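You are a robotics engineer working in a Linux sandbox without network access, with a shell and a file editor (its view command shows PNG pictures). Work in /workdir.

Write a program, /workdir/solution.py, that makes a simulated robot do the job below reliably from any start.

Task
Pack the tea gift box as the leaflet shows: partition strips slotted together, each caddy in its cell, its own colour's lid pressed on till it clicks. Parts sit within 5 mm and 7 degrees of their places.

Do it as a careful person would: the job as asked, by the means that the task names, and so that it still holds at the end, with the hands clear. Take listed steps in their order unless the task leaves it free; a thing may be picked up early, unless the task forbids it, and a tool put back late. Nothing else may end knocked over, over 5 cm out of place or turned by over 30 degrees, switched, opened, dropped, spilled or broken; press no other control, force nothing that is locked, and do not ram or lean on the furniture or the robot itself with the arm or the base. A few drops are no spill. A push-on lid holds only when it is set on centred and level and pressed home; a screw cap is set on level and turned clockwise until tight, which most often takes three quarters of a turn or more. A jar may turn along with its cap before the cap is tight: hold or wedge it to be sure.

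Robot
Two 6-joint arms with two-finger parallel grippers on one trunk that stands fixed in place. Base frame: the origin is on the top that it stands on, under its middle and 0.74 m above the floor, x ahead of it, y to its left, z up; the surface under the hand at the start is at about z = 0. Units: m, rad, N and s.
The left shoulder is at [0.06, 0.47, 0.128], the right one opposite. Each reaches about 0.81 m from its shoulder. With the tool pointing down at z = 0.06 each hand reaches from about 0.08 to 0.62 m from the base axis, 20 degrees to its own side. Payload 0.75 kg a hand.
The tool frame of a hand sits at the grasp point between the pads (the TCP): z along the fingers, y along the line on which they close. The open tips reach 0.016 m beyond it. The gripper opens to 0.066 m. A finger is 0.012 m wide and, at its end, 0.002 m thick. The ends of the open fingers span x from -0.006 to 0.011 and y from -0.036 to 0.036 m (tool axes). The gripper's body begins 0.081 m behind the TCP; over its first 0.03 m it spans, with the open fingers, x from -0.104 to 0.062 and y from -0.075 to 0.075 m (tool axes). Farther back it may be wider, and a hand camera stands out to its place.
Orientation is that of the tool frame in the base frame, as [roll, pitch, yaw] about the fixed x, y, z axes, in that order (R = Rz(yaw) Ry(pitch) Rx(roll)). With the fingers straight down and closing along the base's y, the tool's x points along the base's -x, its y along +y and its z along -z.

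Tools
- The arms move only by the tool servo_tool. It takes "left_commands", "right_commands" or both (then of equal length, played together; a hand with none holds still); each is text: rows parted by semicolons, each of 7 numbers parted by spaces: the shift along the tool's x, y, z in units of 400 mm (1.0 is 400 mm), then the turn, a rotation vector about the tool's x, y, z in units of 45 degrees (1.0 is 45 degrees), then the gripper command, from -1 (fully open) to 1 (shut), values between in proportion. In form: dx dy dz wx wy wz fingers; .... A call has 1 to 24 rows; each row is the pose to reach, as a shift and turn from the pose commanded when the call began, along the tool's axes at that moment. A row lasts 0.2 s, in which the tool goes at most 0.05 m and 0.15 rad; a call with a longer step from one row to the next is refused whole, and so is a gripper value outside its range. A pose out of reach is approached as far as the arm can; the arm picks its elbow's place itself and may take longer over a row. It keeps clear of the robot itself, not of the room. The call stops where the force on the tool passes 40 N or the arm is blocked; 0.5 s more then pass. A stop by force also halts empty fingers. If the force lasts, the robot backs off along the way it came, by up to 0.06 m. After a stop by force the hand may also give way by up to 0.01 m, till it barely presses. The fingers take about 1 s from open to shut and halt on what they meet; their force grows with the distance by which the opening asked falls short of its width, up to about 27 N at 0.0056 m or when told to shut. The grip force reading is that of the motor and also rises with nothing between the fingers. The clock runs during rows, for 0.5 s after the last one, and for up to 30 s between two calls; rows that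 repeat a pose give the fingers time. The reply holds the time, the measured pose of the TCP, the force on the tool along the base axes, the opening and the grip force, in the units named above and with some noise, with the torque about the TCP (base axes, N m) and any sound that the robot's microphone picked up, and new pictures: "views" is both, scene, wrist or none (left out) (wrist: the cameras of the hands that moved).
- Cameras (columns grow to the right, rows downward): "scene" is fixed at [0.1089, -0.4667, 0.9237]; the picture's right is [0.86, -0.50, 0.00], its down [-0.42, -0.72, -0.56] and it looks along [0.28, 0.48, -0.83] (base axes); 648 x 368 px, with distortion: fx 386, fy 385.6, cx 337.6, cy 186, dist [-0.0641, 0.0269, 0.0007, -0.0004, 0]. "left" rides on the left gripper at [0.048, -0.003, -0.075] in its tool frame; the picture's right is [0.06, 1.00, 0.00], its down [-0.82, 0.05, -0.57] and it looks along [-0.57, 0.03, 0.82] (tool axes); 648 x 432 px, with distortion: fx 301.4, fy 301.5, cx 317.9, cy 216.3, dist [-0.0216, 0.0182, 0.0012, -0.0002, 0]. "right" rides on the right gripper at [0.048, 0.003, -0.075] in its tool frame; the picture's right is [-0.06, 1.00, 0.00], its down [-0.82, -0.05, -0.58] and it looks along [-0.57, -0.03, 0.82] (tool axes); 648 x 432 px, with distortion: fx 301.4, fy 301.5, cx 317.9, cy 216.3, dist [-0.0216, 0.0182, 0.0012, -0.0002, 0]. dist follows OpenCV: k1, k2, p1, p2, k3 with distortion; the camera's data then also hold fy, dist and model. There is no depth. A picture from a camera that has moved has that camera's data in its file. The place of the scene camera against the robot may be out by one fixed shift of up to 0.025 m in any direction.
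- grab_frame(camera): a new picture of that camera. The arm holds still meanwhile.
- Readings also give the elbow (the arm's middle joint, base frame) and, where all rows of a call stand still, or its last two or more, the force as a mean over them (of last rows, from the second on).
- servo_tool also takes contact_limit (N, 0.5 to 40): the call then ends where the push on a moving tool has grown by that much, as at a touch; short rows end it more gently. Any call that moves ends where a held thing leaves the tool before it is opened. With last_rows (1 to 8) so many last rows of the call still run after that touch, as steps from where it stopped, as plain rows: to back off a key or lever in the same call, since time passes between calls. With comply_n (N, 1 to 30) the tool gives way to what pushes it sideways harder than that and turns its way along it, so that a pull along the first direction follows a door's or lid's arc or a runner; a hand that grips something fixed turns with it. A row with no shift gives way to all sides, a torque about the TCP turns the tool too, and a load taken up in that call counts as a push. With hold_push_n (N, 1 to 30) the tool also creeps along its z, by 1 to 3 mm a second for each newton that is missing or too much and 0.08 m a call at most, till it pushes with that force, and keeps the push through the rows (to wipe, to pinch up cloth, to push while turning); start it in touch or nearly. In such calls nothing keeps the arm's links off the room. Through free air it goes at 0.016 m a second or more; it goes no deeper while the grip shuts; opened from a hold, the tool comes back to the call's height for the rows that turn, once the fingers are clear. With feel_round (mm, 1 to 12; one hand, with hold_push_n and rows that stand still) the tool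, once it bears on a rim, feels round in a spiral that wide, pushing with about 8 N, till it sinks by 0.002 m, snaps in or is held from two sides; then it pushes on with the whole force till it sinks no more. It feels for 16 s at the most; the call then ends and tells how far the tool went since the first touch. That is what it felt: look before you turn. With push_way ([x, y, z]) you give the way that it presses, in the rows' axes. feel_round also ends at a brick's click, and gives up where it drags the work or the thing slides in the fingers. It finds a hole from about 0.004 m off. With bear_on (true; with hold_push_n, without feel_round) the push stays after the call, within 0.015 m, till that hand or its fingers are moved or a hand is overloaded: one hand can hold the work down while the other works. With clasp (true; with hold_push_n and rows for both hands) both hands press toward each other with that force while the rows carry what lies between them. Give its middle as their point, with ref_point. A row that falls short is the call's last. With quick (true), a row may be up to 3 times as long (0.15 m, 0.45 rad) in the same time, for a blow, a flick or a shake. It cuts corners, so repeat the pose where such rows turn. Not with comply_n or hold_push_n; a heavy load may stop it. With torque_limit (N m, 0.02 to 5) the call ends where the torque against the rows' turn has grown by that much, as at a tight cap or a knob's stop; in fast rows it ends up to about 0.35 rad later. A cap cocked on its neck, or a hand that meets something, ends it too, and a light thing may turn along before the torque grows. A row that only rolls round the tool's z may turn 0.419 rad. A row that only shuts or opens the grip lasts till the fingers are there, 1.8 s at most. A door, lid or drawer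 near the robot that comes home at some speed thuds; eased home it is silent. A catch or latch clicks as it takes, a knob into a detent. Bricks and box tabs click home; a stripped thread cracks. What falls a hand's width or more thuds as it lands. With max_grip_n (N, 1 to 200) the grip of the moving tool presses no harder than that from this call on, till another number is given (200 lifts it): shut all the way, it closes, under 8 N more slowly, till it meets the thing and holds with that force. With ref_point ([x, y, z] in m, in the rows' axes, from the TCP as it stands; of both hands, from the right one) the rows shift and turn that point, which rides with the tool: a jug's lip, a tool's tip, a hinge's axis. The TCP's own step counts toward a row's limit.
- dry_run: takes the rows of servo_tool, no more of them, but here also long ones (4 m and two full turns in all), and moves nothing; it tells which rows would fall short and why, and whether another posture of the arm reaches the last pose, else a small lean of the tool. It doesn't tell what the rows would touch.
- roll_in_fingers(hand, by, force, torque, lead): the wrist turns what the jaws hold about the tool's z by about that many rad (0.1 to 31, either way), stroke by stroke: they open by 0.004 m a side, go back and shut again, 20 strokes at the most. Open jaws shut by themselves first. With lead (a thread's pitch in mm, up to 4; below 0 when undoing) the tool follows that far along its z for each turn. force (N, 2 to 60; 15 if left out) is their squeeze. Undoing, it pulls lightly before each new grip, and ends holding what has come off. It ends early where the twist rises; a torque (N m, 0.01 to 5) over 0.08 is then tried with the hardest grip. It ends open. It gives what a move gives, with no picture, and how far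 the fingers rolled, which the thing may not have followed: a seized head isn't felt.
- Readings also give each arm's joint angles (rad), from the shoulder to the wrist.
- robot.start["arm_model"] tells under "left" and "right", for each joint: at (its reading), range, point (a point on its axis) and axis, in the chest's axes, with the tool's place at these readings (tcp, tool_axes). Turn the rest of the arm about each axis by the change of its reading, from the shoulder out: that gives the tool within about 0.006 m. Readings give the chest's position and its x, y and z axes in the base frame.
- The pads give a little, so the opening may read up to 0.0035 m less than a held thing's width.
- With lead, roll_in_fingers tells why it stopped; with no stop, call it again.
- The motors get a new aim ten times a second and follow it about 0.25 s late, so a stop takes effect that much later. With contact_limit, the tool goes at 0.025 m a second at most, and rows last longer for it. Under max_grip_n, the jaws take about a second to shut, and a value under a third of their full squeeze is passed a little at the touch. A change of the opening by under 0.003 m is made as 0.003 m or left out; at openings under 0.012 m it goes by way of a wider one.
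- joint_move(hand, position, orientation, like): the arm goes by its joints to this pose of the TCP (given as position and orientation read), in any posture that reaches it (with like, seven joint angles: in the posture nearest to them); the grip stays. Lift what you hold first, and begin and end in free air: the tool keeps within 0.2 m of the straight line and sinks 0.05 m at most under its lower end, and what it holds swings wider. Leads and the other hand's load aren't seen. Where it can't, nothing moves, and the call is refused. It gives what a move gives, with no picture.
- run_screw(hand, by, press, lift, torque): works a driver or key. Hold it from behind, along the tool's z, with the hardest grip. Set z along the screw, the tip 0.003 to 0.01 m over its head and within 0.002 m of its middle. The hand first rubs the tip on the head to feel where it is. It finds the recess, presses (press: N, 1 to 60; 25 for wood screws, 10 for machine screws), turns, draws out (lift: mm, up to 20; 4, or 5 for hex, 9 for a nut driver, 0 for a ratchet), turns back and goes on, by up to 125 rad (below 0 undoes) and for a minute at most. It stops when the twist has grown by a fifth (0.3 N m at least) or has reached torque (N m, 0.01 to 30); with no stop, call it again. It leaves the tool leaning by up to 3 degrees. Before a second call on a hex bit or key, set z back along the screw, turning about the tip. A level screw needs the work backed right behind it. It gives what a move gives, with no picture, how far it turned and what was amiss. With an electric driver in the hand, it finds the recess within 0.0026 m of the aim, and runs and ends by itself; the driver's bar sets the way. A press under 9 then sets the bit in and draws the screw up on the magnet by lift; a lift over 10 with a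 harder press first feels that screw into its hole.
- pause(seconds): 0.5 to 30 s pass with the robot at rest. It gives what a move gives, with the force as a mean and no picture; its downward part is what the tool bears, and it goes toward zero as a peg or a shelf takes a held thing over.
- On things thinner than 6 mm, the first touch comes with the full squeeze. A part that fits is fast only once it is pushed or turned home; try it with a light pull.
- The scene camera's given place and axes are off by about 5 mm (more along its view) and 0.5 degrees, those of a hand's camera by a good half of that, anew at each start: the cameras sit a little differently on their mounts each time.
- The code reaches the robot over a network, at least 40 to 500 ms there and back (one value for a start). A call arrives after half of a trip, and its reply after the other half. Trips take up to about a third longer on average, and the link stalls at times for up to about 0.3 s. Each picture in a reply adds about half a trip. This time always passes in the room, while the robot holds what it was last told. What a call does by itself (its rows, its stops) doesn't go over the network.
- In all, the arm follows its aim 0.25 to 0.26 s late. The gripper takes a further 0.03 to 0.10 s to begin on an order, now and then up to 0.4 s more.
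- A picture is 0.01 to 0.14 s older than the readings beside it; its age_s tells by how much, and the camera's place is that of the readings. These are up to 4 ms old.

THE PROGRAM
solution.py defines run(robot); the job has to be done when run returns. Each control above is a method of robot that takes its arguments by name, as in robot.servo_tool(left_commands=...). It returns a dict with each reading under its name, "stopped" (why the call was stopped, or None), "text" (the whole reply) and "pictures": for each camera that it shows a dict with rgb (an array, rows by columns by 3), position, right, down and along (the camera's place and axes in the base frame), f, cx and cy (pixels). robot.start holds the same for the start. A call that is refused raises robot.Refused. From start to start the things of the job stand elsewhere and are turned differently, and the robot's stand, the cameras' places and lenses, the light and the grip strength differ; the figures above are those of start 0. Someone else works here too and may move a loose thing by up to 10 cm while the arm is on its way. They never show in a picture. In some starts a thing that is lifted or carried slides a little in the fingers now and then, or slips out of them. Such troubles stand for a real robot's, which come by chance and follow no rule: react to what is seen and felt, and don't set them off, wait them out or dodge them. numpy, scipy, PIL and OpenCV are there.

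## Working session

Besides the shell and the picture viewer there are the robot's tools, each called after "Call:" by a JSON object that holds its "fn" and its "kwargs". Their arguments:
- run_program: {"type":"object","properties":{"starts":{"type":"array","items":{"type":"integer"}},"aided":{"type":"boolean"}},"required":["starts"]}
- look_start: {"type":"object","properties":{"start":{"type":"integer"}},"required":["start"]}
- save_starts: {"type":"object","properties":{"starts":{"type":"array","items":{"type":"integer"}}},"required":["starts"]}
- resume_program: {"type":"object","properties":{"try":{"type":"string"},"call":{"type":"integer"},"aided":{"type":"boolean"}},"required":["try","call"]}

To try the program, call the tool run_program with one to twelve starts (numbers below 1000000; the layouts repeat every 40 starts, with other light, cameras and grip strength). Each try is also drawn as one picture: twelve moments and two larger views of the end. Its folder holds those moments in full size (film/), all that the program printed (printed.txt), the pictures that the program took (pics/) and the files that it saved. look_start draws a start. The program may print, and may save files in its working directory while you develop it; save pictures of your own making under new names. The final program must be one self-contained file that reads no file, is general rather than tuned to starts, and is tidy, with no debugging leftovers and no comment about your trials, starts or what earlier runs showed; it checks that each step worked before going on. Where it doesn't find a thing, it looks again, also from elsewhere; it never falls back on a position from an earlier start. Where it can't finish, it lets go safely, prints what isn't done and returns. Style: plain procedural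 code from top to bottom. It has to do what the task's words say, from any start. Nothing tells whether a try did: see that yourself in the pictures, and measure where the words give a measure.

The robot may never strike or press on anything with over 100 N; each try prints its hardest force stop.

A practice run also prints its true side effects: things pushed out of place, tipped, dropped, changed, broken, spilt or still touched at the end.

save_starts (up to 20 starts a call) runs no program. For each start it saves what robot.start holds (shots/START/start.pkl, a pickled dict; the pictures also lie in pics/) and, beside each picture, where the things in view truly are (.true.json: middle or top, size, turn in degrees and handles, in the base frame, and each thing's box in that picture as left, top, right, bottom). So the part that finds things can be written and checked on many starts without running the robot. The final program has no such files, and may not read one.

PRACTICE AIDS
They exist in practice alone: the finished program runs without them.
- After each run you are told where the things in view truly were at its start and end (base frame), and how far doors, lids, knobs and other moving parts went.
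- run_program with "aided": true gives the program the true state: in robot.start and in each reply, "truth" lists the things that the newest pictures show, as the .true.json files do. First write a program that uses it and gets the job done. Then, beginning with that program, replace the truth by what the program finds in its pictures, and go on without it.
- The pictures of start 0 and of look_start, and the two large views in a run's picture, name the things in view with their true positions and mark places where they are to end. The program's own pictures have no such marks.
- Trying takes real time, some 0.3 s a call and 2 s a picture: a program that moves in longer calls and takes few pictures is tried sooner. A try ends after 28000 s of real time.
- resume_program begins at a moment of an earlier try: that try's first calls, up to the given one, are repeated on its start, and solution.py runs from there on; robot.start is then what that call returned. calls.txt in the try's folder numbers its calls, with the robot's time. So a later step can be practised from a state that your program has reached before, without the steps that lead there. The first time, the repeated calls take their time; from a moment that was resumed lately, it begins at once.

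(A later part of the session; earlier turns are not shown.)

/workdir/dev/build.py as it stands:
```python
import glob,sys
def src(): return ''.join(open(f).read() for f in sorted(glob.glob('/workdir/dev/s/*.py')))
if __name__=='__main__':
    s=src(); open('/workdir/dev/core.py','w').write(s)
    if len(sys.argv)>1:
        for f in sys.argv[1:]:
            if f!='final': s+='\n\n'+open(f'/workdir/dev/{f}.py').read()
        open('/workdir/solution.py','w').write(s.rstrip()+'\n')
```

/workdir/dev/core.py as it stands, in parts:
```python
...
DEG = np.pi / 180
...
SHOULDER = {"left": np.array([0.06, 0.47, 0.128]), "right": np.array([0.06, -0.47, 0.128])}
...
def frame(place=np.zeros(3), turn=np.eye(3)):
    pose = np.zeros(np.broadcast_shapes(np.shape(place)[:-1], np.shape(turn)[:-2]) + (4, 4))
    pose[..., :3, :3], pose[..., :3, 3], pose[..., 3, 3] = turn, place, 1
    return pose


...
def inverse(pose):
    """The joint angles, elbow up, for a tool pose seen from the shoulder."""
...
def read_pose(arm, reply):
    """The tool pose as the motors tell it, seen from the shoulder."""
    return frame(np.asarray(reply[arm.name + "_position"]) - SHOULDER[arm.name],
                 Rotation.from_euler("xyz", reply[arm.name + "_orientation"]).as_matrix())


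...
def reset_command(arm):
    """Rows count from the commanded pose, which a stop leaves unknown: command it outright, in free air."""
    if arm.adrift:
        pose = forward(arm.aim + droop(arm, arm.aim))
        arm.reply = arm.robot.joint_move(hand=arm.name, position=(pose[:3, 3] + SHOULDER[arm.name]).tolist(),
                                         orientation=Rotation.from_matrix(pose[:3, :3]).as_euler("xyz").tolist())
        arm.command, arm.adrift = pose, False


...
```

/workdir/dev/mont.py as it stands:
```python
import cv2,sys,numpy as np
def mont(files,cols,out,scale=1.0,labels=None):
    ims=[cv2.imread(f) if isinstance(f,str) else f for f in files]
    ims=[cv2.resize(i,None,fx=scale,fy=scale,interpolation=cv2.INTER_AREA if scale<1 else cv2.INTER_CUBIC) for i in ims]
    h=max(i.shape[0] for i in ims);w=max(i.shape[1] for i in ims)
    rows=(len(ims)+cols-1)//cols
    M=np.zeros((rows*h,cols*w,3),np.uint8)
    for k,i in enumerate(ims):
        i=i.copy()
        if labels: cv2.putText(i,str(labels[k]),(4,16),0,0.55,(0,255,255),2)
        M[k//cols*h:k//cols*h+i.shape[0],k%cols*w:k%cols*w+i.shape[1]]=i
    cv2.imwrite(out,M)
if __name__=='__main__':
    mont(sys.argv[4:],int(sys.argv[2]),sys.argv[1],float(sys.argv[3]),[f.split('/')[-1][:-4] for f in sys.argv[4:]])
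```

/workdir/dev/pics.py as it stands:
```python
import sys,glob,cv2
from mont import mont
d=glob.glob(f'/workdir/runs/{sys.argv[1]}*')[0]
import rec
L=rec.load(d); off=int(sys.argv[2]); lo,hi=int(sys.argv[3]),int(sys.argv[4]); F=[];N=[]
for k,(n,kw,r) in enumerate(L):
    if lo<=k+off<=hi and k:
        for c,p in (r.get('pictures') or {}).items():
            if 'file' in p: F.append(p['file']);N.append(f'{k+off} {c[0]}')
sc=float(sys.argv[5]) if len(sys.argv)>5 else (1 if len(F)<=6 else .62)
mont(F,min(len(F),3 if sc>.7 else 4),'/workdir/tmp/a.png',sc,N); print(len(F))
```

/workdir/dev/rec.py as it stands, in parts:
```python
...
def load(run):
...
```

```bash
cd /workdir/runs; sed -n 46,90p 017_start5/log.txt | cut -c1-200; echo; sed -n 318,346p 017_start0/log.txt | cut -c1-200
```

```text
[113] STEP 4 caddy red t 275 cpu 19.8
[113] plan caddy red left True (-38,314,75 h-30 l-0 r0) (31,82,80 h0 l0 r-0)
[114] sight True [0.2 0.1 0.7] 96 0.865 [ 0.2 -0.4  0.1 -0.5 -0.2 -0.4]
[115] sight True [ 0.3 -0.1  0.6] 96 0.865 [-0.  -0.   0.  -0.2 -0.1 -0.1]
[121] down [ 0.7 -0.8  0.3  0.  -0.4 -0.1] 4.3 0
[122] width 0.0445 32.3
[125] grip 95 0.968 [-0.1  0.7 -0.2  0.2  0.1 -0. ]
[125] box 50 0.76 [ 0.6  0.1 -0. ]
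[125] put True [ 0.3  0.2  0.1 -0.  -0.  -0. ]
[131] down [ 1.5 -1.   0.3  0.  -0.   0.1] 5.9 0
[134] box 87 0.805 [ 0.7  0.  -0. ]
[134] sight True [ 0.1 -0.   0.2] 83 0.694 [-1.6  1.1 -0.1 -0.  -0.2  0. ]
[134] STEP 5 caddy orange t 323 cpu 20.7
[134] plan caddy orange left False (-221,198,30 h-0 l-19 r16) (-155,95,59 h45 l70 r-0)
[135] sight True [ 0.2  0.1 -0.1] 96 0.432 [ 0.5 -0.1 -0.2 -0.  -0.1 -0.3]
[136] sight True [ 0.1  0.2 -0.2] 96 0.414 [ 0.3  0.  -0.2 -0.  -0.1 -0.3]
[142] down [-0.2 -0.  -0.9  0.   0.   0.1] 5.8 0
[143] width 0.0445 32.9
[146] grip 57 0.561 [ 1.2  0.1 -1.1 -0.  -2.3  0.1]
[146] put True [ 0.2  0.3 -0.2  0.1  0.1 -0. ]
[152] down [-0.2  0.8 -1.6  0.8  0.2  0.2] 10 5
[155] sight True [-0.1 -0.3 -0.3] 48 0.254 [ 1.3  1.8  0.1 -0.1 -0.  -0. ]
[155] plan caddy orange left True (-147,99,75 h-60 l0 r-0) (28,24,80 h-90 l0 r0)
[156] sight True [ 0.2 -0.1 -0.3] 96 0.432 [-1.4 -4.9  0.1 -0.5 -0.3  0.1]
[157] sight True [ 0.5 -0.4 -0.3] 96 0.432 [-0.   0.3  0.1 -0.4 -0.2 -0.1]
[163] down [ 0.3 -0.7 -0.4  0.2  0.1 -0.1] 4.9 0
[164] width 0.0445 33
[167] grip 93 0.57 [ 0.1  0.2 -4.5  0.  -0.1 -0. ]
[167] box 90 0.756 [ 0.7 -0.1  0. ]
[167] put True [ 0.1 -0.1 -0.1  0.  -0.   0. ]
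[175] down [-0.8  1.3 -4.3  0.6  0.4  0.3] 15.2 6
[175] JAM 4.34
[177] grip 93 0.624 [ 0.1 -0.  -0.2  0.2 -0.1 -0. ]
[177] box 92 0.75 [ 0.7 -0.2  0. ]
[177] put True [-0.   0.  -0.   0.1 -0.   0. ]
[183] down [ 0.2  0.  -4.6  0.1  0.1  0.2] 12.5 0
[183] JAM 4.64
[185] grip 92 0.62 [ 0.1  0.  -0.2  0.  -0.1 -0. ]
[185] box 91 0.769 [ 0.8 -0.2  0. ]
[185] put True [-0.1 -0.   0.1  0.1 -0.   0. ]
[192] down [ 0.1  0.7 -4.9  0.3  0.4  0.4] 13.8 1.25
[192] JAM 4.92
[193] TROUBLE it does not go in
[196] grip 92 0.62 [-0.1 -0.   0.3  0.   0.1  0. ]
[196] put True [ 0.5 -0.2 -0.2  0.1  0.  -0. ]

[599] box 63 0.968 [-0.   0.6  1.2]
[599] sight True [0.1 0.1 0.1] 40 0.527 [-0.9 -1.9  0.   0.  -0.   0. ]
[599] STEP 18 lid purple t 1.31e+03 cpu 46.3
[599] plan lid purple right True (44,-156,28 h45 l-0 r0) (-24,-25,92 h46 l-0 r0)
[600] box 66 1 [-0.3  0.9  1.3]
[600] sight True [ 0.1 -0.6  0. ] 54 0.681 [ 0.3  0.  -0.   0.  -0.1 -0. ]
[601] box 27 1 [-0.2  1.6  1.3]
[601] sight True [ 0.5 -0.2  0.1] 54 0.739 [-0.2  0.1  0.1  0.  -0.  -0. ]
[609] down [-1.5 -0.2  0.7 -0.3  0.2 -0. ] 5.9 4.79
[610] width 0.0459 26.9
[613] grip 44 0.773 [-0.  -0.5 -0.1  0.1  0.5 -0. ]
[613] box 61 0.967 [0.  1.3 1.1]
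[613] put True [-0.   0.2  0.2 -0.1 -0.1 -0.1]
[613] caddy 41 0.244 [ 0.1  1.   0.   0.  -0.1 -0.1]
[620] down [ 0.9  1.  -0.2 -0.1  0.1  0.1] 5.6 2.46
[623] box 81 0.975 [0.1 1.2 1.2]
[623] sight True [-0.1  0.4  0.2] 41 0.571 [-0.4 -1.1  0.2 -0.   0.  -0. ]
[626] down [ 0.1  0.8 -0.3 -0.1  0.1  0.1] 6.7 2.61
[627] press 8 14.9 [-0.2  0.6  0.4 -0.3  0.2  0.2] 
[628] press 12 20.9 [ 0.1  0.8  0.5 -0.4  0.2  0.2] 
[629] press 16 24.2 [ 0.1  0.9  0.6 -0.4  0.2  0.2] 
[630] press 20 26.4 [ 0.1  1.2  0.4 -0.4  0.2  0.2] 
[631] press 24 26.2 [ 0.3  1.3  0.5 -0.3  0.2  0.2] 
[632] press 28 31.7 [ 0.5  1.7  0.6 -0.2  0.2  0.2] 
[633] press 32 28.8 [ 1.1  2.3  0.9 -0.   0.   0.2] 
[634] STOP stopped in row 2 (right hand): the force on the tool passed its limit at 42 N (the readings are from after the stop); the commanded pose is now the measured one []
[634] press 36 5.2 [ 0.8  1.9  0.  -0.2  0.   0.2] 
```

```bash
cd /workdir/dev; python pics.py 017_start5 0 134 177 0.75
```

```text
9
```

View /workdir/tmp/a.png

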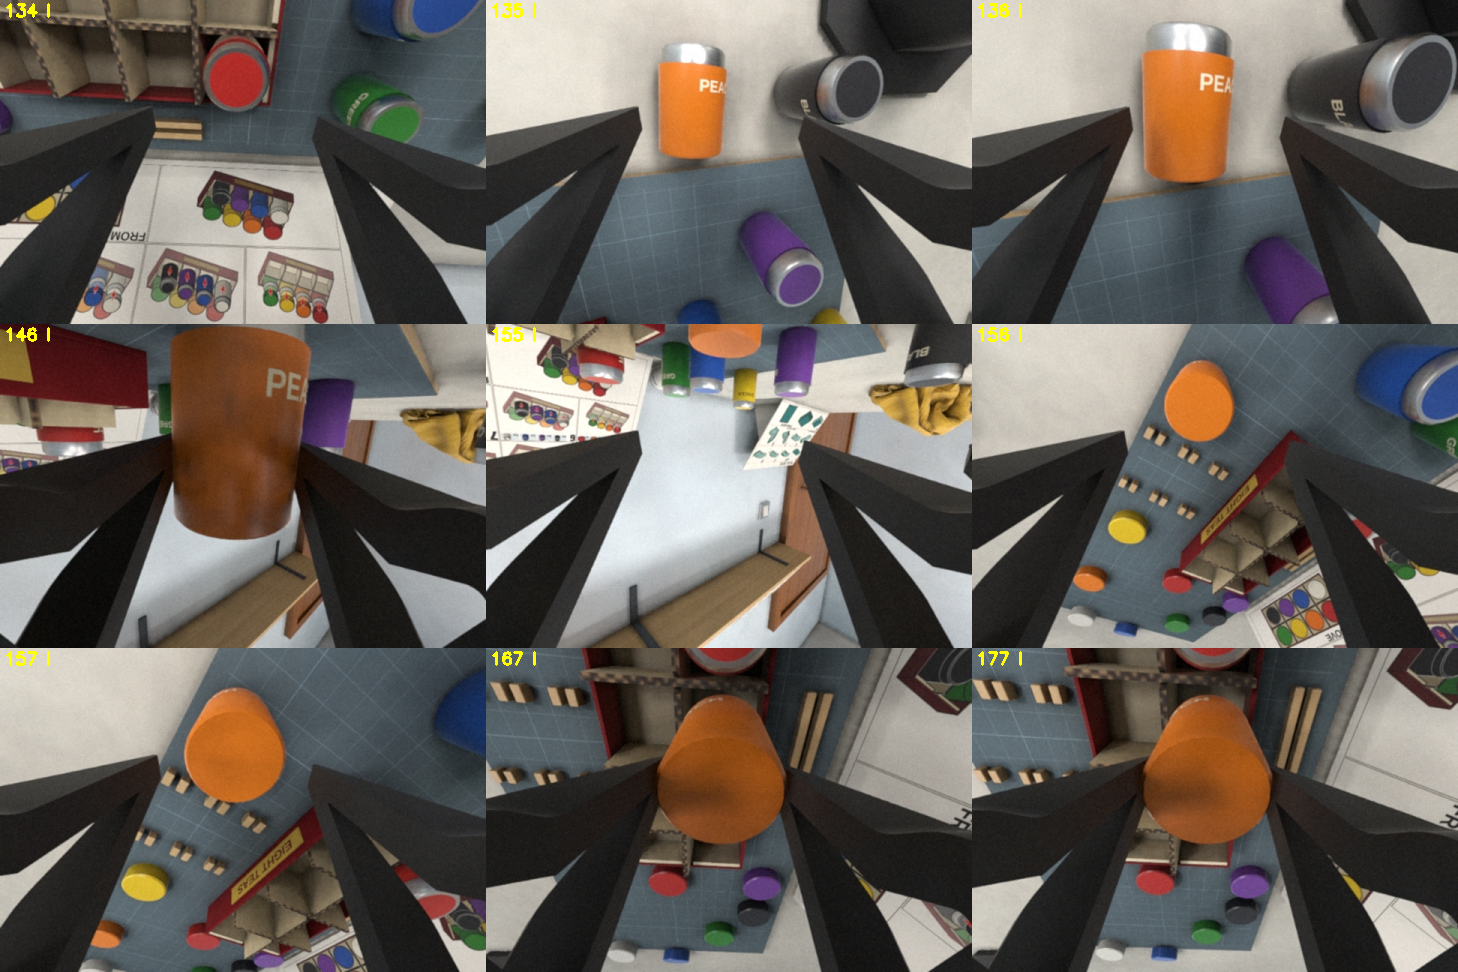

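```bash
cd /workdir/runs; grep -nE "STEP|box|press|caddy [0-9]|JAM" 017_start0/log.txt | cut -c1-120 | awk 'NR>25' | awk '/STEP|press|caddy|JAM/{print; next} /box/{b=$0; n++; if (n%2==0) print}' | head -130
```

```text
68:[169] JAM 47.1
73:[182] box 81 0.802 [0.4 0.9 1.2]
75:[182] STEP 6 caddy yellow t 433 cpu 22.3
85:[200] box 211 0.919 [0.4 1.  1.2]
90:[203] box 44 1 [0.4 1.1 1.1]
98:[225] box 72 0.639 [0.3 1.8 1.2]
100:[225] STEP 7 caddy green t 532 cpu 26.8
112:[250] box 70 0.957 [0.3 1.2 1.1]
119:[262] box 133 0.752 [0.2 1.3 1.1]
124:[271] STEP 8 lid red t 642 cpu 31.3
131:[281] box 24 0.667 [0.2 1.1 1.2]
133:[281] caddy 16 0.625 [ 0.  -1.8 -0.  -0.   0.   0.1]
135:[289] JAM 5.33
139:[291] caddy 25 0.48 [-0.7 -1.7 -0.  -0.  -0.   0. ]
141:[303] box 23 0.957 [0.3 1.6 1.1]
144:[307] press 8 9.1 [ 0.8 -1.1 -0.4 -0.4  0.1  0.2] 
145:[308] press 12 13.8 [ 1.5 -0.2 -0.1 -0.  -0.1  0.1] 
146:[309] press 16 23 [ 1.4  0.1  0.5  0.1 -0.2  0. ] snap
149:[312] STEP 9 lid orange t 720 cpu 32.6
156:[322] box 35 0.743 [0.2 1.6 1.2]
158:[322] caddy 30 0.433 [ 0.2 -1.4  0.  -0.  -0.1  0. ]
163:[336] press 8 8.4 [-1.2 -0.2 -0.1  0.1  0.2 -0. ] 
164:[337] press 12 10.9 [-0.9  0.2  0.2  0.2  0.2 -0.2] 
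165:[338] press 16 9.7 [ 0.3  1.8 -0.3  0.7 -0.2 -0.1] 
166:[339] press 20 12.7 [ 0.7  2.1  0.1  0.7 -0.2 -0. ] 
167:[340] press 24 16.6 [ 1.   2.3  1.   0.8 -0.2 -0.1] snap
168:[343] box 58 0.793 [0.2 1.4 1.2]
170:[343] STEP 10 lid yellow t 779 cpu 33.5
179:[353] caddy 28 0.429 [-0.1  0.4 -0.  -0.  -0.1  0.1]
181:[364] box 51 0.627 [0.2 1.4 1.2]
184:[369] press 8 15.5 [-0.1  0.5  1.  -0.2  0.6 -0.1] 
185:[370] press 12 14.9 [ 1.2  0.7  1.8 -0.   0.5 -0.3] snap
188:[373] STEP 11 lid green t 835 cpu 34.3
195:[386] box 75 0.547 [0.1 1.6 1.2]
197:[386] caddy 29 0.172 [ 1.9  1.6  0.   0.  -0.   0. ]
202:[397] press 8 15.1 [ 1.  -1.5  0.8  0.1  0.4 -0.1] 
203:[398] press 12 16.2 [ 1.7 -0.7  1.2  0.1  0.2 -0.1] 
204:[399] press 16 17.5 [ 1.7 -0.6  2.   0.2  0.3 -0.2] snap
205:[402] box 86 0.616 [0.  1.9 1.2]
207:[402] STEP 12 caddy white t 890 cpu 35.2
217:[424] box 173 0.983 [0.1 1.  1.2]
219:[424] STEP 13 caddy blue t 939 cpu 36
229:[448] box 91 0.956 [0.1 1.  1.1]
231:[448] STEP 14 caddy purple t 991 cpu 36.8
241:[466] box 167 0.988 [0.1 0.7 1.2]
246:[469] box 44 0.977 [-0.   0.7  1.1]
254:[491] box 88 0.989 [0.  1.5 1.2]
256:[491] STEP 15 caddy black t 1.09e+03 cpu 42.2
266:[510] box 170 0.988 [0.1 0.8 1.2]
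271:[513] box 44 0.977 [0.1 0.9 1.1]
279:[533] box 120 0.942 [0.1 1.4 1.2]
281:[533] STEP 16 lid white t 1.19e+03 cpu 45.2
290:[545] caddy 27 1 [ 0.1 -0.   0.1  0.2 -0.2  0.4]
292:[557] box 45 0.978 [0.1 1.  1.1]
295:[561] press 8 13.1 [ 0.9 -0.1  0.3 -0.5  0.1  0. ] 
296:[562] press 12 14.3 [ 1.1  0.2  0.6 -0.5  0.1 -0. ] 
297:[563] press 16 18.7 [ 1.9  1.3  0.8 -0.2 -0.   0. ] 
298:[564] press 20 17.3 [ 2.6  2.8  1.1  0.2 -0.2 -0. ] snap
301:[567] STEP 17 lid blue t 1.25e+03 cpu 45.8
308:[580] box 55 1 [0.1 0.6 1.2]
310:[580] caddy 25 0.44 [ 0.4 -0.2 -0.  -0.   0.   0. ]
315:[594] press 8 16 [ 0.8 -1.4  0.5 -0.4  0.3 -0.2] 
316:[595] press 12 17.4 [ 1.4 -0.3  1.  -0.3  0.3 -0.1] 
317:[596] press 16 20.5 [ 1.8  0.2  1.3 -0.2  0.  -0.3] snap
318:[599] box 63 0.968 [-0.   0.6  1.2]
320:[599] STEP 18 lid purple t 1.31e+03 cpu 46.3
324:[601] box 27 1 [-0.2  1.6  1.3]
331:[613] caddy 41 0.244 [ 0.1  1.   0.   0.  -0.1 -0.1]
333:[623] box 81 0.975 [0.1 1.2 1.2]
336:[627] press 8 14.9 [-0.2  0.6  0.4 -0.3  0.2  0.2] 
337:[628] press 12 20.9 [ 0.1  0.8  0.5 -0.4  0.2  0.2] 
338:[629] press 16 24.2 [ 0.1  0.9  0.6 -0.4  0.2  0.2] 
339:[630] press 20 26.4 [ 0.1  1.2  0.4 -0.4  0.2  0.2] 
340:[631] press 24 26.2 [ 0.3  1.3  0.5 -0.3  0.2  0.2] 
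341:[632] press 28 31.7 [ 0.5  1.7  0.6 -0.2  0.2  0.2] 
342:[633] press 32 28.8 [ 1.1  2.3  0.9 -0.   0.   0.2] 
344:[634] press 36 5.2 [ 0.8  1.9  0.  -0.2  0.   0.2] 
```

```bash
cd /workdir/dev; python pics.py 017_start0 0 488 634 0.55
```

```text
23
```

View /workdir/tmp/a.png

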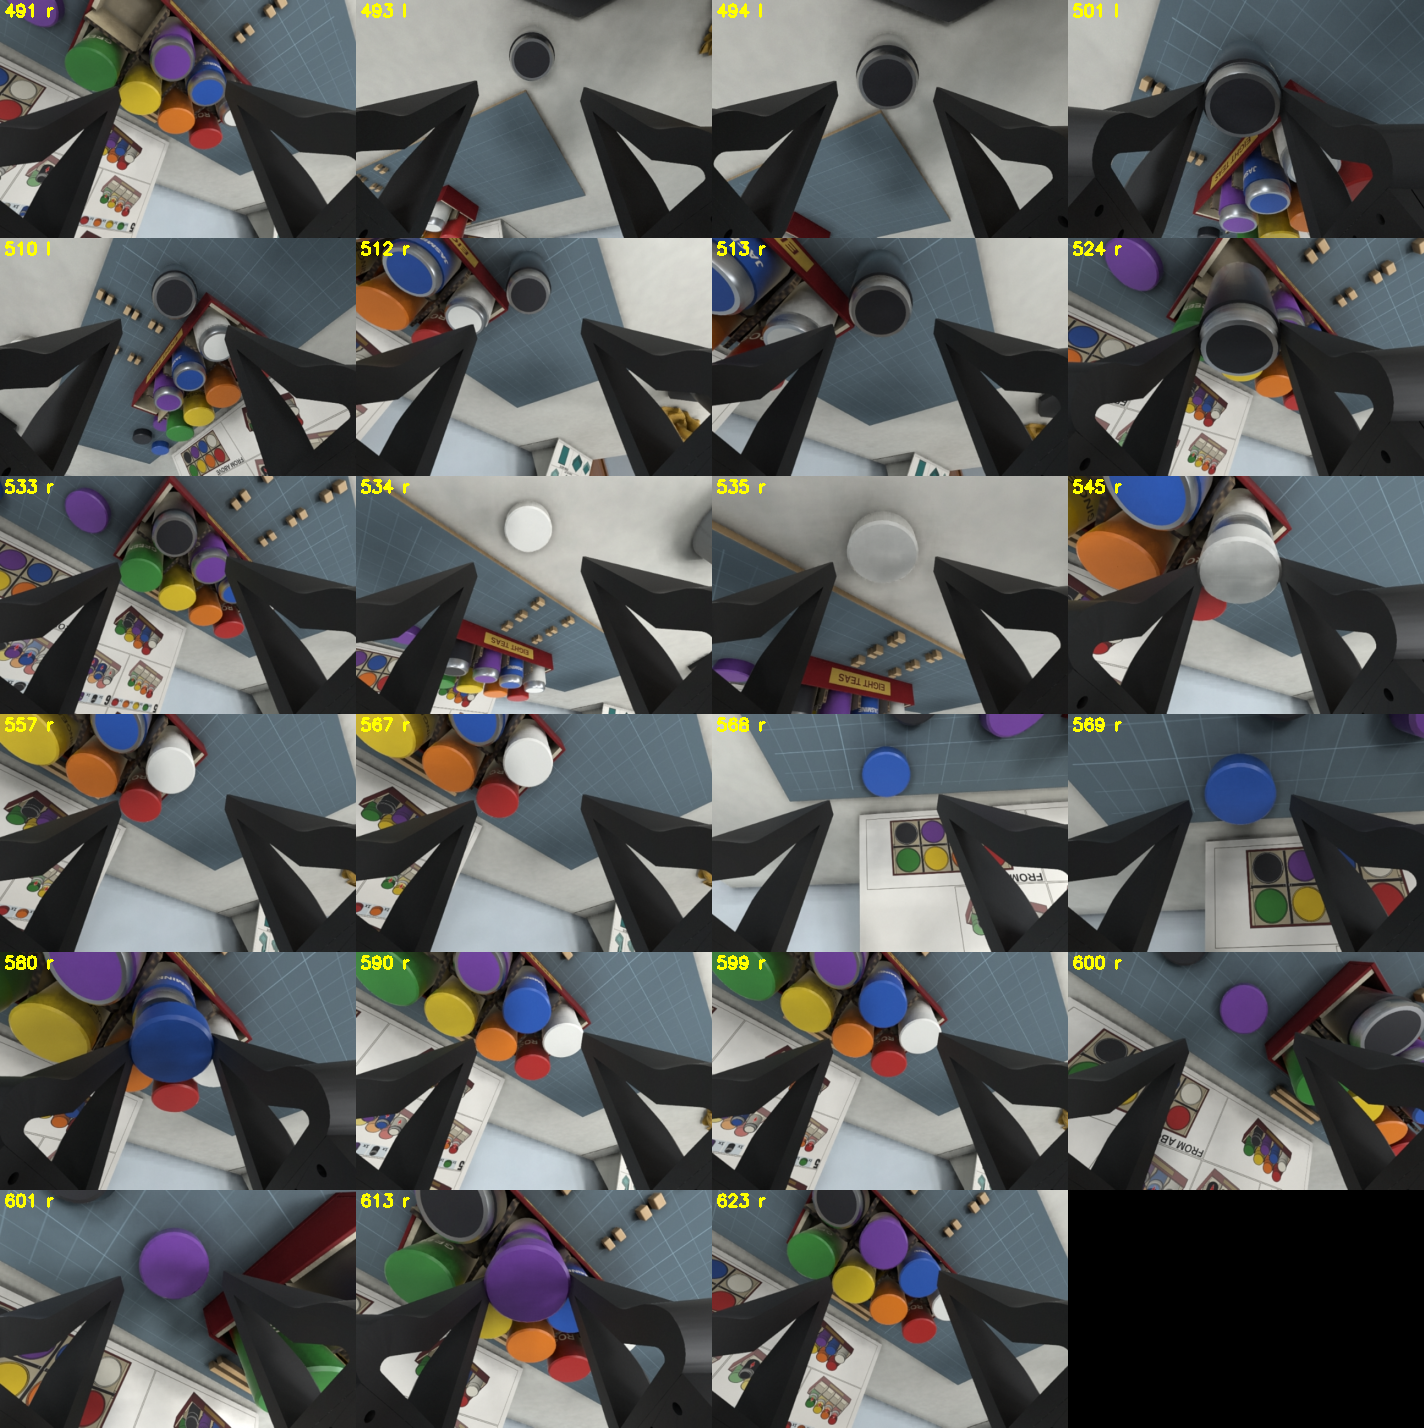

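```bash
cd /workdir/dev; cat > t_h.py <<'E'
import rec,sys
L=rec.load(sys.argv[1])
for k,(n,kw,r) in enumerate(L):
    if r.get('heard') or (len(sys.argv)>2 and int(sys.argv[2])<=k<=int(sys.argv[3])):
        a='left' if 'left_commands' in kw or kw.get('hand')=='left' else 'right'
        print(k,n,a,r.get('heard'),r.get(a+'_contact_force'),r.get(a+'_position'),r.get(a+'_gripper_width'),r.get('time'))
print([k for k in L[-1][2].keys()])
print(L[-1][2]['text'][:900])
E
python t_h.py 017_start0 613 634; grep -n "TROUBLE\|JAM\|STOP" ../runs/017_start1/log.txt
```

```text
309 servo_tool right snap [8.5, 12.2, 23.0] [0.425, 0.0309, 0.1058] 0.0138 715.8
340 servo_tool right snap [-4.3, -4.1, 16.6] [0.4297, -0.0213, 0.1058] 0.014 774.5
370 servo_tool right snap [-0.1, 0.1, 14.9] [0.4288, -0.0759, 0.1054] 0.0135 830.5
399 servo_tool right snap [-4.2, -3.6, 17.5] [0.4304, -0.1247, 0.1038] 0.0143 885.5
564 servo_tool right snap [-2.3, -3.3, 17.3] [0.3704, 0.0281, 0.1054] 0.0143 1246.2
596 servo_tool right snap [-0.7, 1.6, 20.5] [0.3723, -0.0242, 0.1048] 0.0138 1309.7
613 servo_tool right None [0.7, 1.6, 4.3] [0.3735, -0.0737, 0.1163] 0.0459 1343.4
614 servo_tool right None [1.9, 0.4, -0.7] [0.376, -0.0742, 0.1085] 0.0459 1346.6
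615 servo_tool right None [2.9, 3.1, -0.9] [0.3753, -0.0749, 0.1072] 0.0459 1349.7
616 servo_tool right None [4.1, 3.5, 0.9] [0.3773, -0.074, 0.113] 0.0459 1352.7
617 servo_tool right None [-3.2, -3.5, -2.9] [0.3755, -0.0755, 0.1089] 0.0459 1355.8
618 servo_tool right None [1.5, 2.3, 5.5] [0.3756, -0.0751, 0.0992] 0.0459 1357.2
619 servo_tool right None [1.0, 2.5, 4.4] [0.3754, -0.0752, 0.0968] 0.0459 1358.3
620 servo_tool right None [1.7, 2.0, 5.6] [0.3747, -0.0762, 0.0909] 0.0459 1359.6
621 servo_tool right snap [0.9, 3.1, 3.8] [0.374, -0.0767, 0.0882] 0.057 1361.0
622 servo_tool right None [0.6, 0.9, -7.3] [0.3747, -0.0752, 0.1167] 0.057 1362.7
623 servo_tool right None [-2.5, -2.6, -7.0] [0.3738, -0.0758, 0.1757] 0.0659 1364.1
624 servo_tool right None [1.7, 3.5, 5.9] [0.3741, -0.0757, 0.1218] 0.0135 1365.8
625 servo_tool right None [1.8, 2.8, 5.3] [0.3757, -0.0764, 0.1079] 0.0135 1367.3
626 servo_tool right None [2.3, 1.9, 6.7] [0.3757, -0.0764, 0.1056] 0.0135 1368.3
627 servo_tool right None [1.6, 1.1, 14.9] [0.3761, -0.0762, 0.1049] 0.0135 1369.5
628 servo_tool right None [7.6, 7.6, 20.9] [0.3758, -0.0764, 0.1048] 0.0135 1370.5
629 servo_tool right None [4.9, 5.2, 24.2] [0.3758, -0.0765, 0.1047] 0.0135 1371.6
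630 servo_tool right None [1.3, 1.8, 26.4] [0.3758, -0.0768, 0.1049] 0.0135 1372.7
631 servo_tool right None [-5.3, -5.0, 26.2] [0.3756, -0.077, 0.1048] 0.0135 1373.8
632 servo_tool right None [-2.4, -1.8, 31.7] [0.3753, -0.0773, 0.1047] 0.0135 1374.8
633 servo_tool right None [-10.8, -13.1, 28.8] [0.3747, -0.0779, 0.1044] 0.0135 1375.9
634 servo_tool right None [5.6, 7.1, 5.2] [0.375, -0.0775, 0.1053] 0.0135 1377.1
['stopped', 'text', 'time', 'left_position', 'left_orientation', 'left_contact_force', 'left_torque', 'left_gripper_width', 'left_gripper_force', 'left_joint angles', 'left_elbow', 'right_position', 'right_orientation', 'right_contact_force', 'right_torque', 'right_gripper_width', 'right_gripper_force', 'right_joint angles', 'right_elbow', "right joints allow a turn about the tool's z of", 'chest position', 'chest axes', 'stops so far', 'stopped in row 2 (right hand)', 'truth', 'pictures']
time: 1377.1
left_position: [0.234, 0.3369, 0.2222]
left_orientation: [-3.14, -0.031, 2.419]
left_contact_force: [-0.8, 0.1, -0.4]
left_torque: [-0.01, 0.01, 0.01]
left_gripper_width: 0.0659
left_gripper_force: 0.0
left_joint angles: [0.654, -0.443, 0.0, 2.023, 0.0, 1.593, -0.07]
left_elbow: [0.0011, 0.5149, 0.4249]
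right_position: [0.375, -0.0775, 0.1053]
right_orientation: [3.063, 0.012, -2.339]
right_contact_force: [5.6, 7.1, 5.2]
right_torque: [-0.46, 0.12, 0.02]
right_gripper_width: 0.0135
right_gripper_force: 0.1
right_joint angles: [0.864, 0.534, 0.0, 1.21, 0.079, 1.382, 0.045]
right_elbow: [0.1932, -0.3149, 0.356]
right joints allow a turn about the tool's z of: [2.967, -2.967]
chest position: [0.0002, 0.0001, 0.128]
chest axes: [[1.0, 0.0, 0.0001], [0.0, 1.0, 0.0], [-0.0001, 0.0, 1.0]]
stops so far: 1, the hardest at 42 N
stopped in row 2 (right hand): the force on the tool pass
121:[230] TROUBLE it is not where it was
264:[459] TROUBLE it is not where it was
347:[584] JAM 10.9
353:[588] JAM 10.9
359:[595] JAM 12.3
360:[596] TROUBLE it does not go in
```

```bash
cd /workdir/dev; sed -n 1,75p ../runs/017_start0/log.txt | cut -c1-150; python pics.py 017_start0 0 45 182 0.55
```

```text
[32] long strip 1938 0.591 [-0.3 -0.2 -0.8  0.  -1.3 -0. ]
[32] short strip 1532 0.551 [-0.1  0.2  0.1 -0.   0.1 -0.1]
[32] short strip 1349 0.713 [-0.3  0.1  0.   0.  -0.1  0. ]
[32] short strip 1197 0.734 [-0.3  0.3  0.2 -0.   0.1 -0.1]
[32] found [('cred', 0.59), ('corange', 0.76), ('cyellow', 0.77), ('cgreen', 0.61), ('cwhite', 0.91), ('cblue', 0.62), ('cpurple', 0.64), ('cblack', 0
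[32] STEP 0 long strip card t 83.2 cpu 17.9
[32] plan long strip card right True (96,-26,57 h90 l15 r-1) (-0,-26,62 h90 l15 r0)
[33] box 102 0.755 [-0. -0.  0.]
[34] box 41 0.39 [ 0. -0. -0.]
[42] down [-1.8 -1.5 -0.4 -0.3  0.2 -0.3] 5 4.48
[43] width 0.003 26.9
[46] box 88 0.727 [ 0. -0. -0.]
[46] put True [-0.  -0.   0.1  0.  -0.1  0. ]
[52] down [-0.6 -1.  -0.7 -0.1  0.  -0.1] 6.6 1.28
[55] box 227 0.815 [0.  1.2 0. ]
[55] STEP 1 short strip card t 146 cpu 18.5
[55] plan short strip card right True (-90,-19,57 h90 l-0 r0) (-19,1,62 h0 l0 r0)
[56] box 109 1 [ 0.1  1.  -0. ]
[57] box 60 1 [ 0.4  1.1 -0.1]
[63] down [ 0.1  0.4 -0.5 -0.2  0.2  0. ] 5.6 0
[64] width 0.003 27.2
[67] box 181 0.939 [ 0.5  1.3 -0.1]
[67] put True [-1.2 -0.8 -0.1 -0.  -0.  -0.3]
[75] down [ 0.8  0.1 -0.6 -0.1  0.2 -0.1] 5.3 4.22
[78] box 250 0.976 [ 0.5  1.5 -0.1]
[78] STEP 2 short strip card t 197 cpu 19
[78] plan short strip card left True (-128,22,58 h-90 l15 r0) (-21,56,62 h-0 l15 r0)
[80] box 82 0.866 [0.8 1.5 0.2]
[81] box 39 1 [1.2 1.5 0.4]
[88] down [ 0.1 -0.2  0.6  0.1  0.1  0.1] 4.2 2.61
[89] width 0.003 26.5
[92] box 82 0.927 [1.6 1.6 0.1]
[92] put True [ 0.  -0.2  0.3  0.1 -0.  -0.1]
[100] down [ 0.4  2.5 -0.6  0.2  0.4 -0.3] 10.3 4.18
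[103] box 237 0.907 [1.7 1.5 0.2]
[103] STEP 3 short strip card t 254 cpu 19.7
[103] plan short strip card right True (-166,27,57 h90 l-0 r0) (28,-53,62 h0 l-0 r0)
[105] box 58 0.948 [1.8 1.5 0.3]
[106] box 34 1 [2.  1.5 0.3]
[113] down [ 0.3  0.1  0.3 -0.5  0.2  0. ] 5 3
[114] width 0.003 26.8
[117] box 104 0.856 [2.1 1.5 0.4]
[117] put True [ 0.3 -0.1  0.1  0.  -0.   0. ]
[124] down [-0.3  0.2 -1.  -0.2  0.3  0. ] 5.7 3
[127] box 140 0.85 [2.1 1.5 0.4]
[127] STEP 4 caddy red t 309 cpu 20.3
[127] plan caddy red left True (154,262,71 h1 l8 r-1) (29,83,81 h-90 l20 r-0)
[129] sight False [0. 0. 0.] 96 0.649 [-0.1  0.1 -1.4  0.7  1.1 -0.4]
[130] sight False [0. 0. 0.] 96 0.586 [-0.5  0.1  0.1  0.1  0.  -0. ]
[135] down [ 1.2  0.4  0.8  0.1  0.  -0.1] 4 0
[136] width 0.0446 27.6
[139] grip 92 0.772 [ 0.   0.  -0.7  0.1 -0.3 -0. ]
[139] box 57 0.509 [2.2 1.1 0.4]
[139] put True [-0.   0.2  0.4  0.1 -0.1  0. ]
[147] down [ 0.8 -0.7 -0.9  0.2  0.1 -0.1] 4.3 4.24
[150] box 161 0.845 [0.4 0.9 1.2]
[150] sight True [ 0.2 -0.   0.3] 76 0.604 [-2.2  2.9 -0.2  0.1  0.2 -0. ]
[150] STEP 5 caddy orange t 362 cpu 21.2
[150] plan caddy orange left True (-150,182,77 h-60 l20 r0) (27,29,81 h-59 l20 r-0)
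[151] sight True [-0.1 -0.2 -0. ] 96 0.802 [ 0.3 -0.5 -0.3 -0.7 -0.3 -0.2]
[152] sight True [ 0.3 -0.1  0.1] 81 0.74 [-0.1  0.1 -0.2  0.1  0.1 -0.2]
[158] down [ 0.9  0.4  1.2 -0.1 -0.1  0.4] 4.9 0
[159] width 0.0446 26.3
[162] grip 92 0.793 [-0.4 -0.4  1.  -0.   0.2  0. ]
[162] box 34 0.794 [0.4 0.9 1.2]
[162] put True [ 0.3  0.1  0.5  0.  -0.  -0. ]
[169] down [ -0.4   0.9 -47.1   0.9   0.8   0.1] 4.2 9
[169] JAM 47.1
[171] grip 92 0.804 [-0. -0.  0. -0.  0.  0.]
[171] box 34 0.824 [0.4 0.9 1.2]
[171] put True [ 0.2  0.2  0.2  0.  -0.   0. ]
[179] down [-1.6  0.8  0.1  0.3  0.4 -0.1] 4.3 5.34
[182] box 81 0.802 [0.4 0.9 1.2]
[182] sight True [-0.   0.1  0.3] 63 0.628 [ 1.3  0.2 -0.1 -0.   0.1 -0. ]
[182] STEP 6 caddy yellow t 433 cpu 22.3
23
```

View /workdir/tmp/a.png

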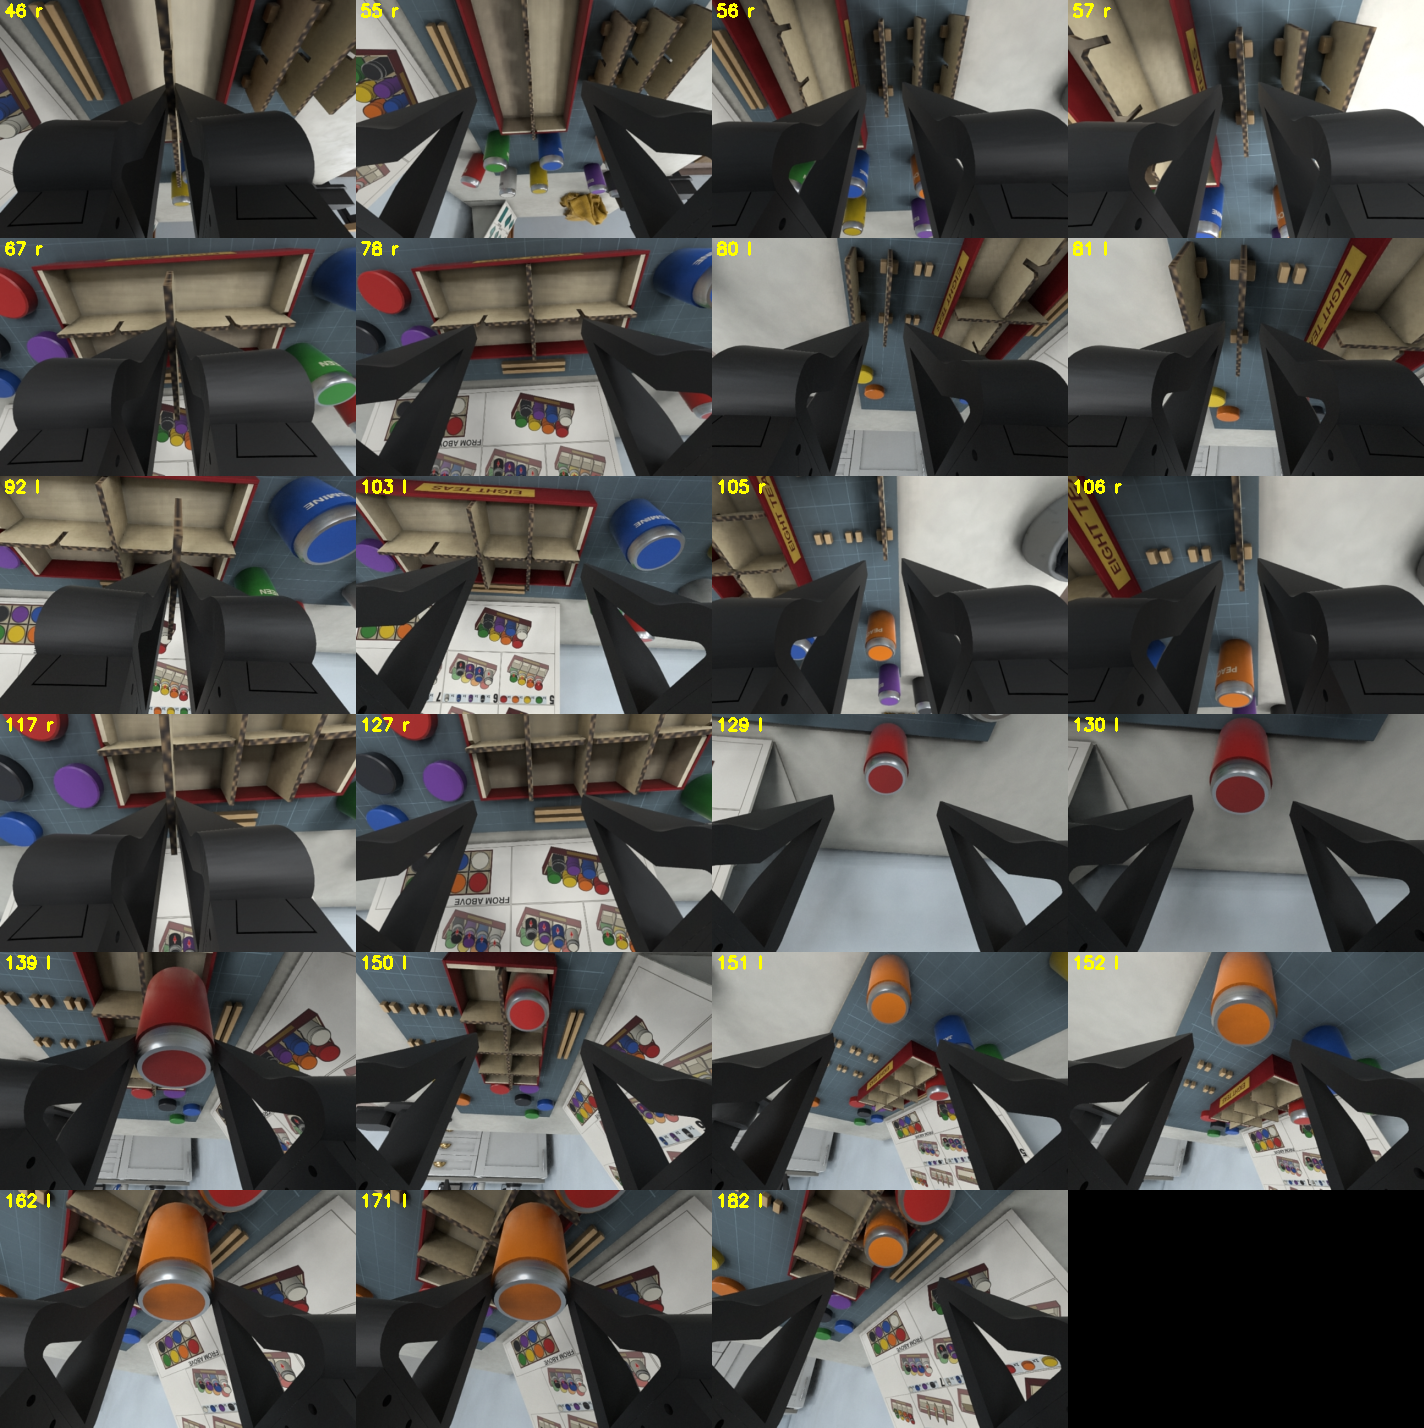

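```bash
cd /workdir/dev; cat > t_lag2.py <<'E'
import sys,rec,numpy as np
from core import *
import matplotlib; matplotlib.use('Agg'); import matplotlib.pyplot as plt
def chain(run):
    L=rec.load(run); cmd={}; out={'left':[],'right':[]}
    for k,(n,kw,r) in enumerate(L):
        if n=='joint_move':
            a=kw['hand']; cmd[a]=frame(np.array(kw['position'])-SHOULDER[a],Rotation.from_euler('xyz',kw['orientation']).as_matrix())
        elif n=='servo_tool':
            a='left' if 'left_commands' in kw else 'right'
            if cmd.get(a) is None: continue
            rows=np.array([[float(x) for x in row.split()] for row in kw[a+'_commands'].split(';')])
            P=[cmd[a]]+[cmd[a]@frame(w[:3]*0.4,Rotation.from_rotvec(w[3:6]*45*DEG).as_matrix()) for w in rows]
            if r['stopped']: cmd[a]=None; continue
            cmd[a]=P[-1]
            arm=Record(name=a)
            out[a].append((k,inverse(np.array(P)),inverse(read_pose(arm,r)),inverse(read_pose(arm,L[k-1][2])),r[a+'_gripper_force']))
    return out
if __name__=='__main__':
    fig,ax=plt.subplots(6,6,figsize=(19,13))
    for c,(run,a) in enumerate([(r,a) for r in sys.argv[1:] for a in ('left','right')]):
        D=chain(run)[a]
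        for j in range(6):
            x=np.array([(q[j]-q0[j]) for k,P,q,q0,g in D]); y=np.array([P[-1,j]-q[j] for k,P,q,q0,g in D]); sh=np.array([len(P)==13 for k,P,q,q0,g in D])
            ax[j,c].scatter(np.arcsinh(x[~sh]*300),y[~sh]*1e3,s=5,c=[np.sin(q[1]+.2) for k,P,q,q0,g in D if len(P)!=13]); ax[j,c].scatter(np.arcsinh(x[sh]*300),y[sh]*1e3,s=3,c='r');ax[j,c].grid(); ax[j,c].set_title(f'{run} {a} j{j}',fontsize=8)
            ax[j,c].set_ylim(*np.percentile(y*1e3,[1,99])+[-2,2])
    plt.tight_layout(); plt.savefig('/workdir/tmp/a.png',dpi=80)
E
python build.py >/dev/null; python t_lag2.py 017_start0 017_start1 017_start5
```

```text
Traceback (most recent call last):
  File "/workdir/dev/t_lag2.py", line 3, in <module>
    import matplotlib; matplotlib.use('Agg'); import matplotlib.pyplot as plt
    ^^^^^^^^^^^^^^^^^
ModuleNotFoundError: No module named 'matplotlib'
```

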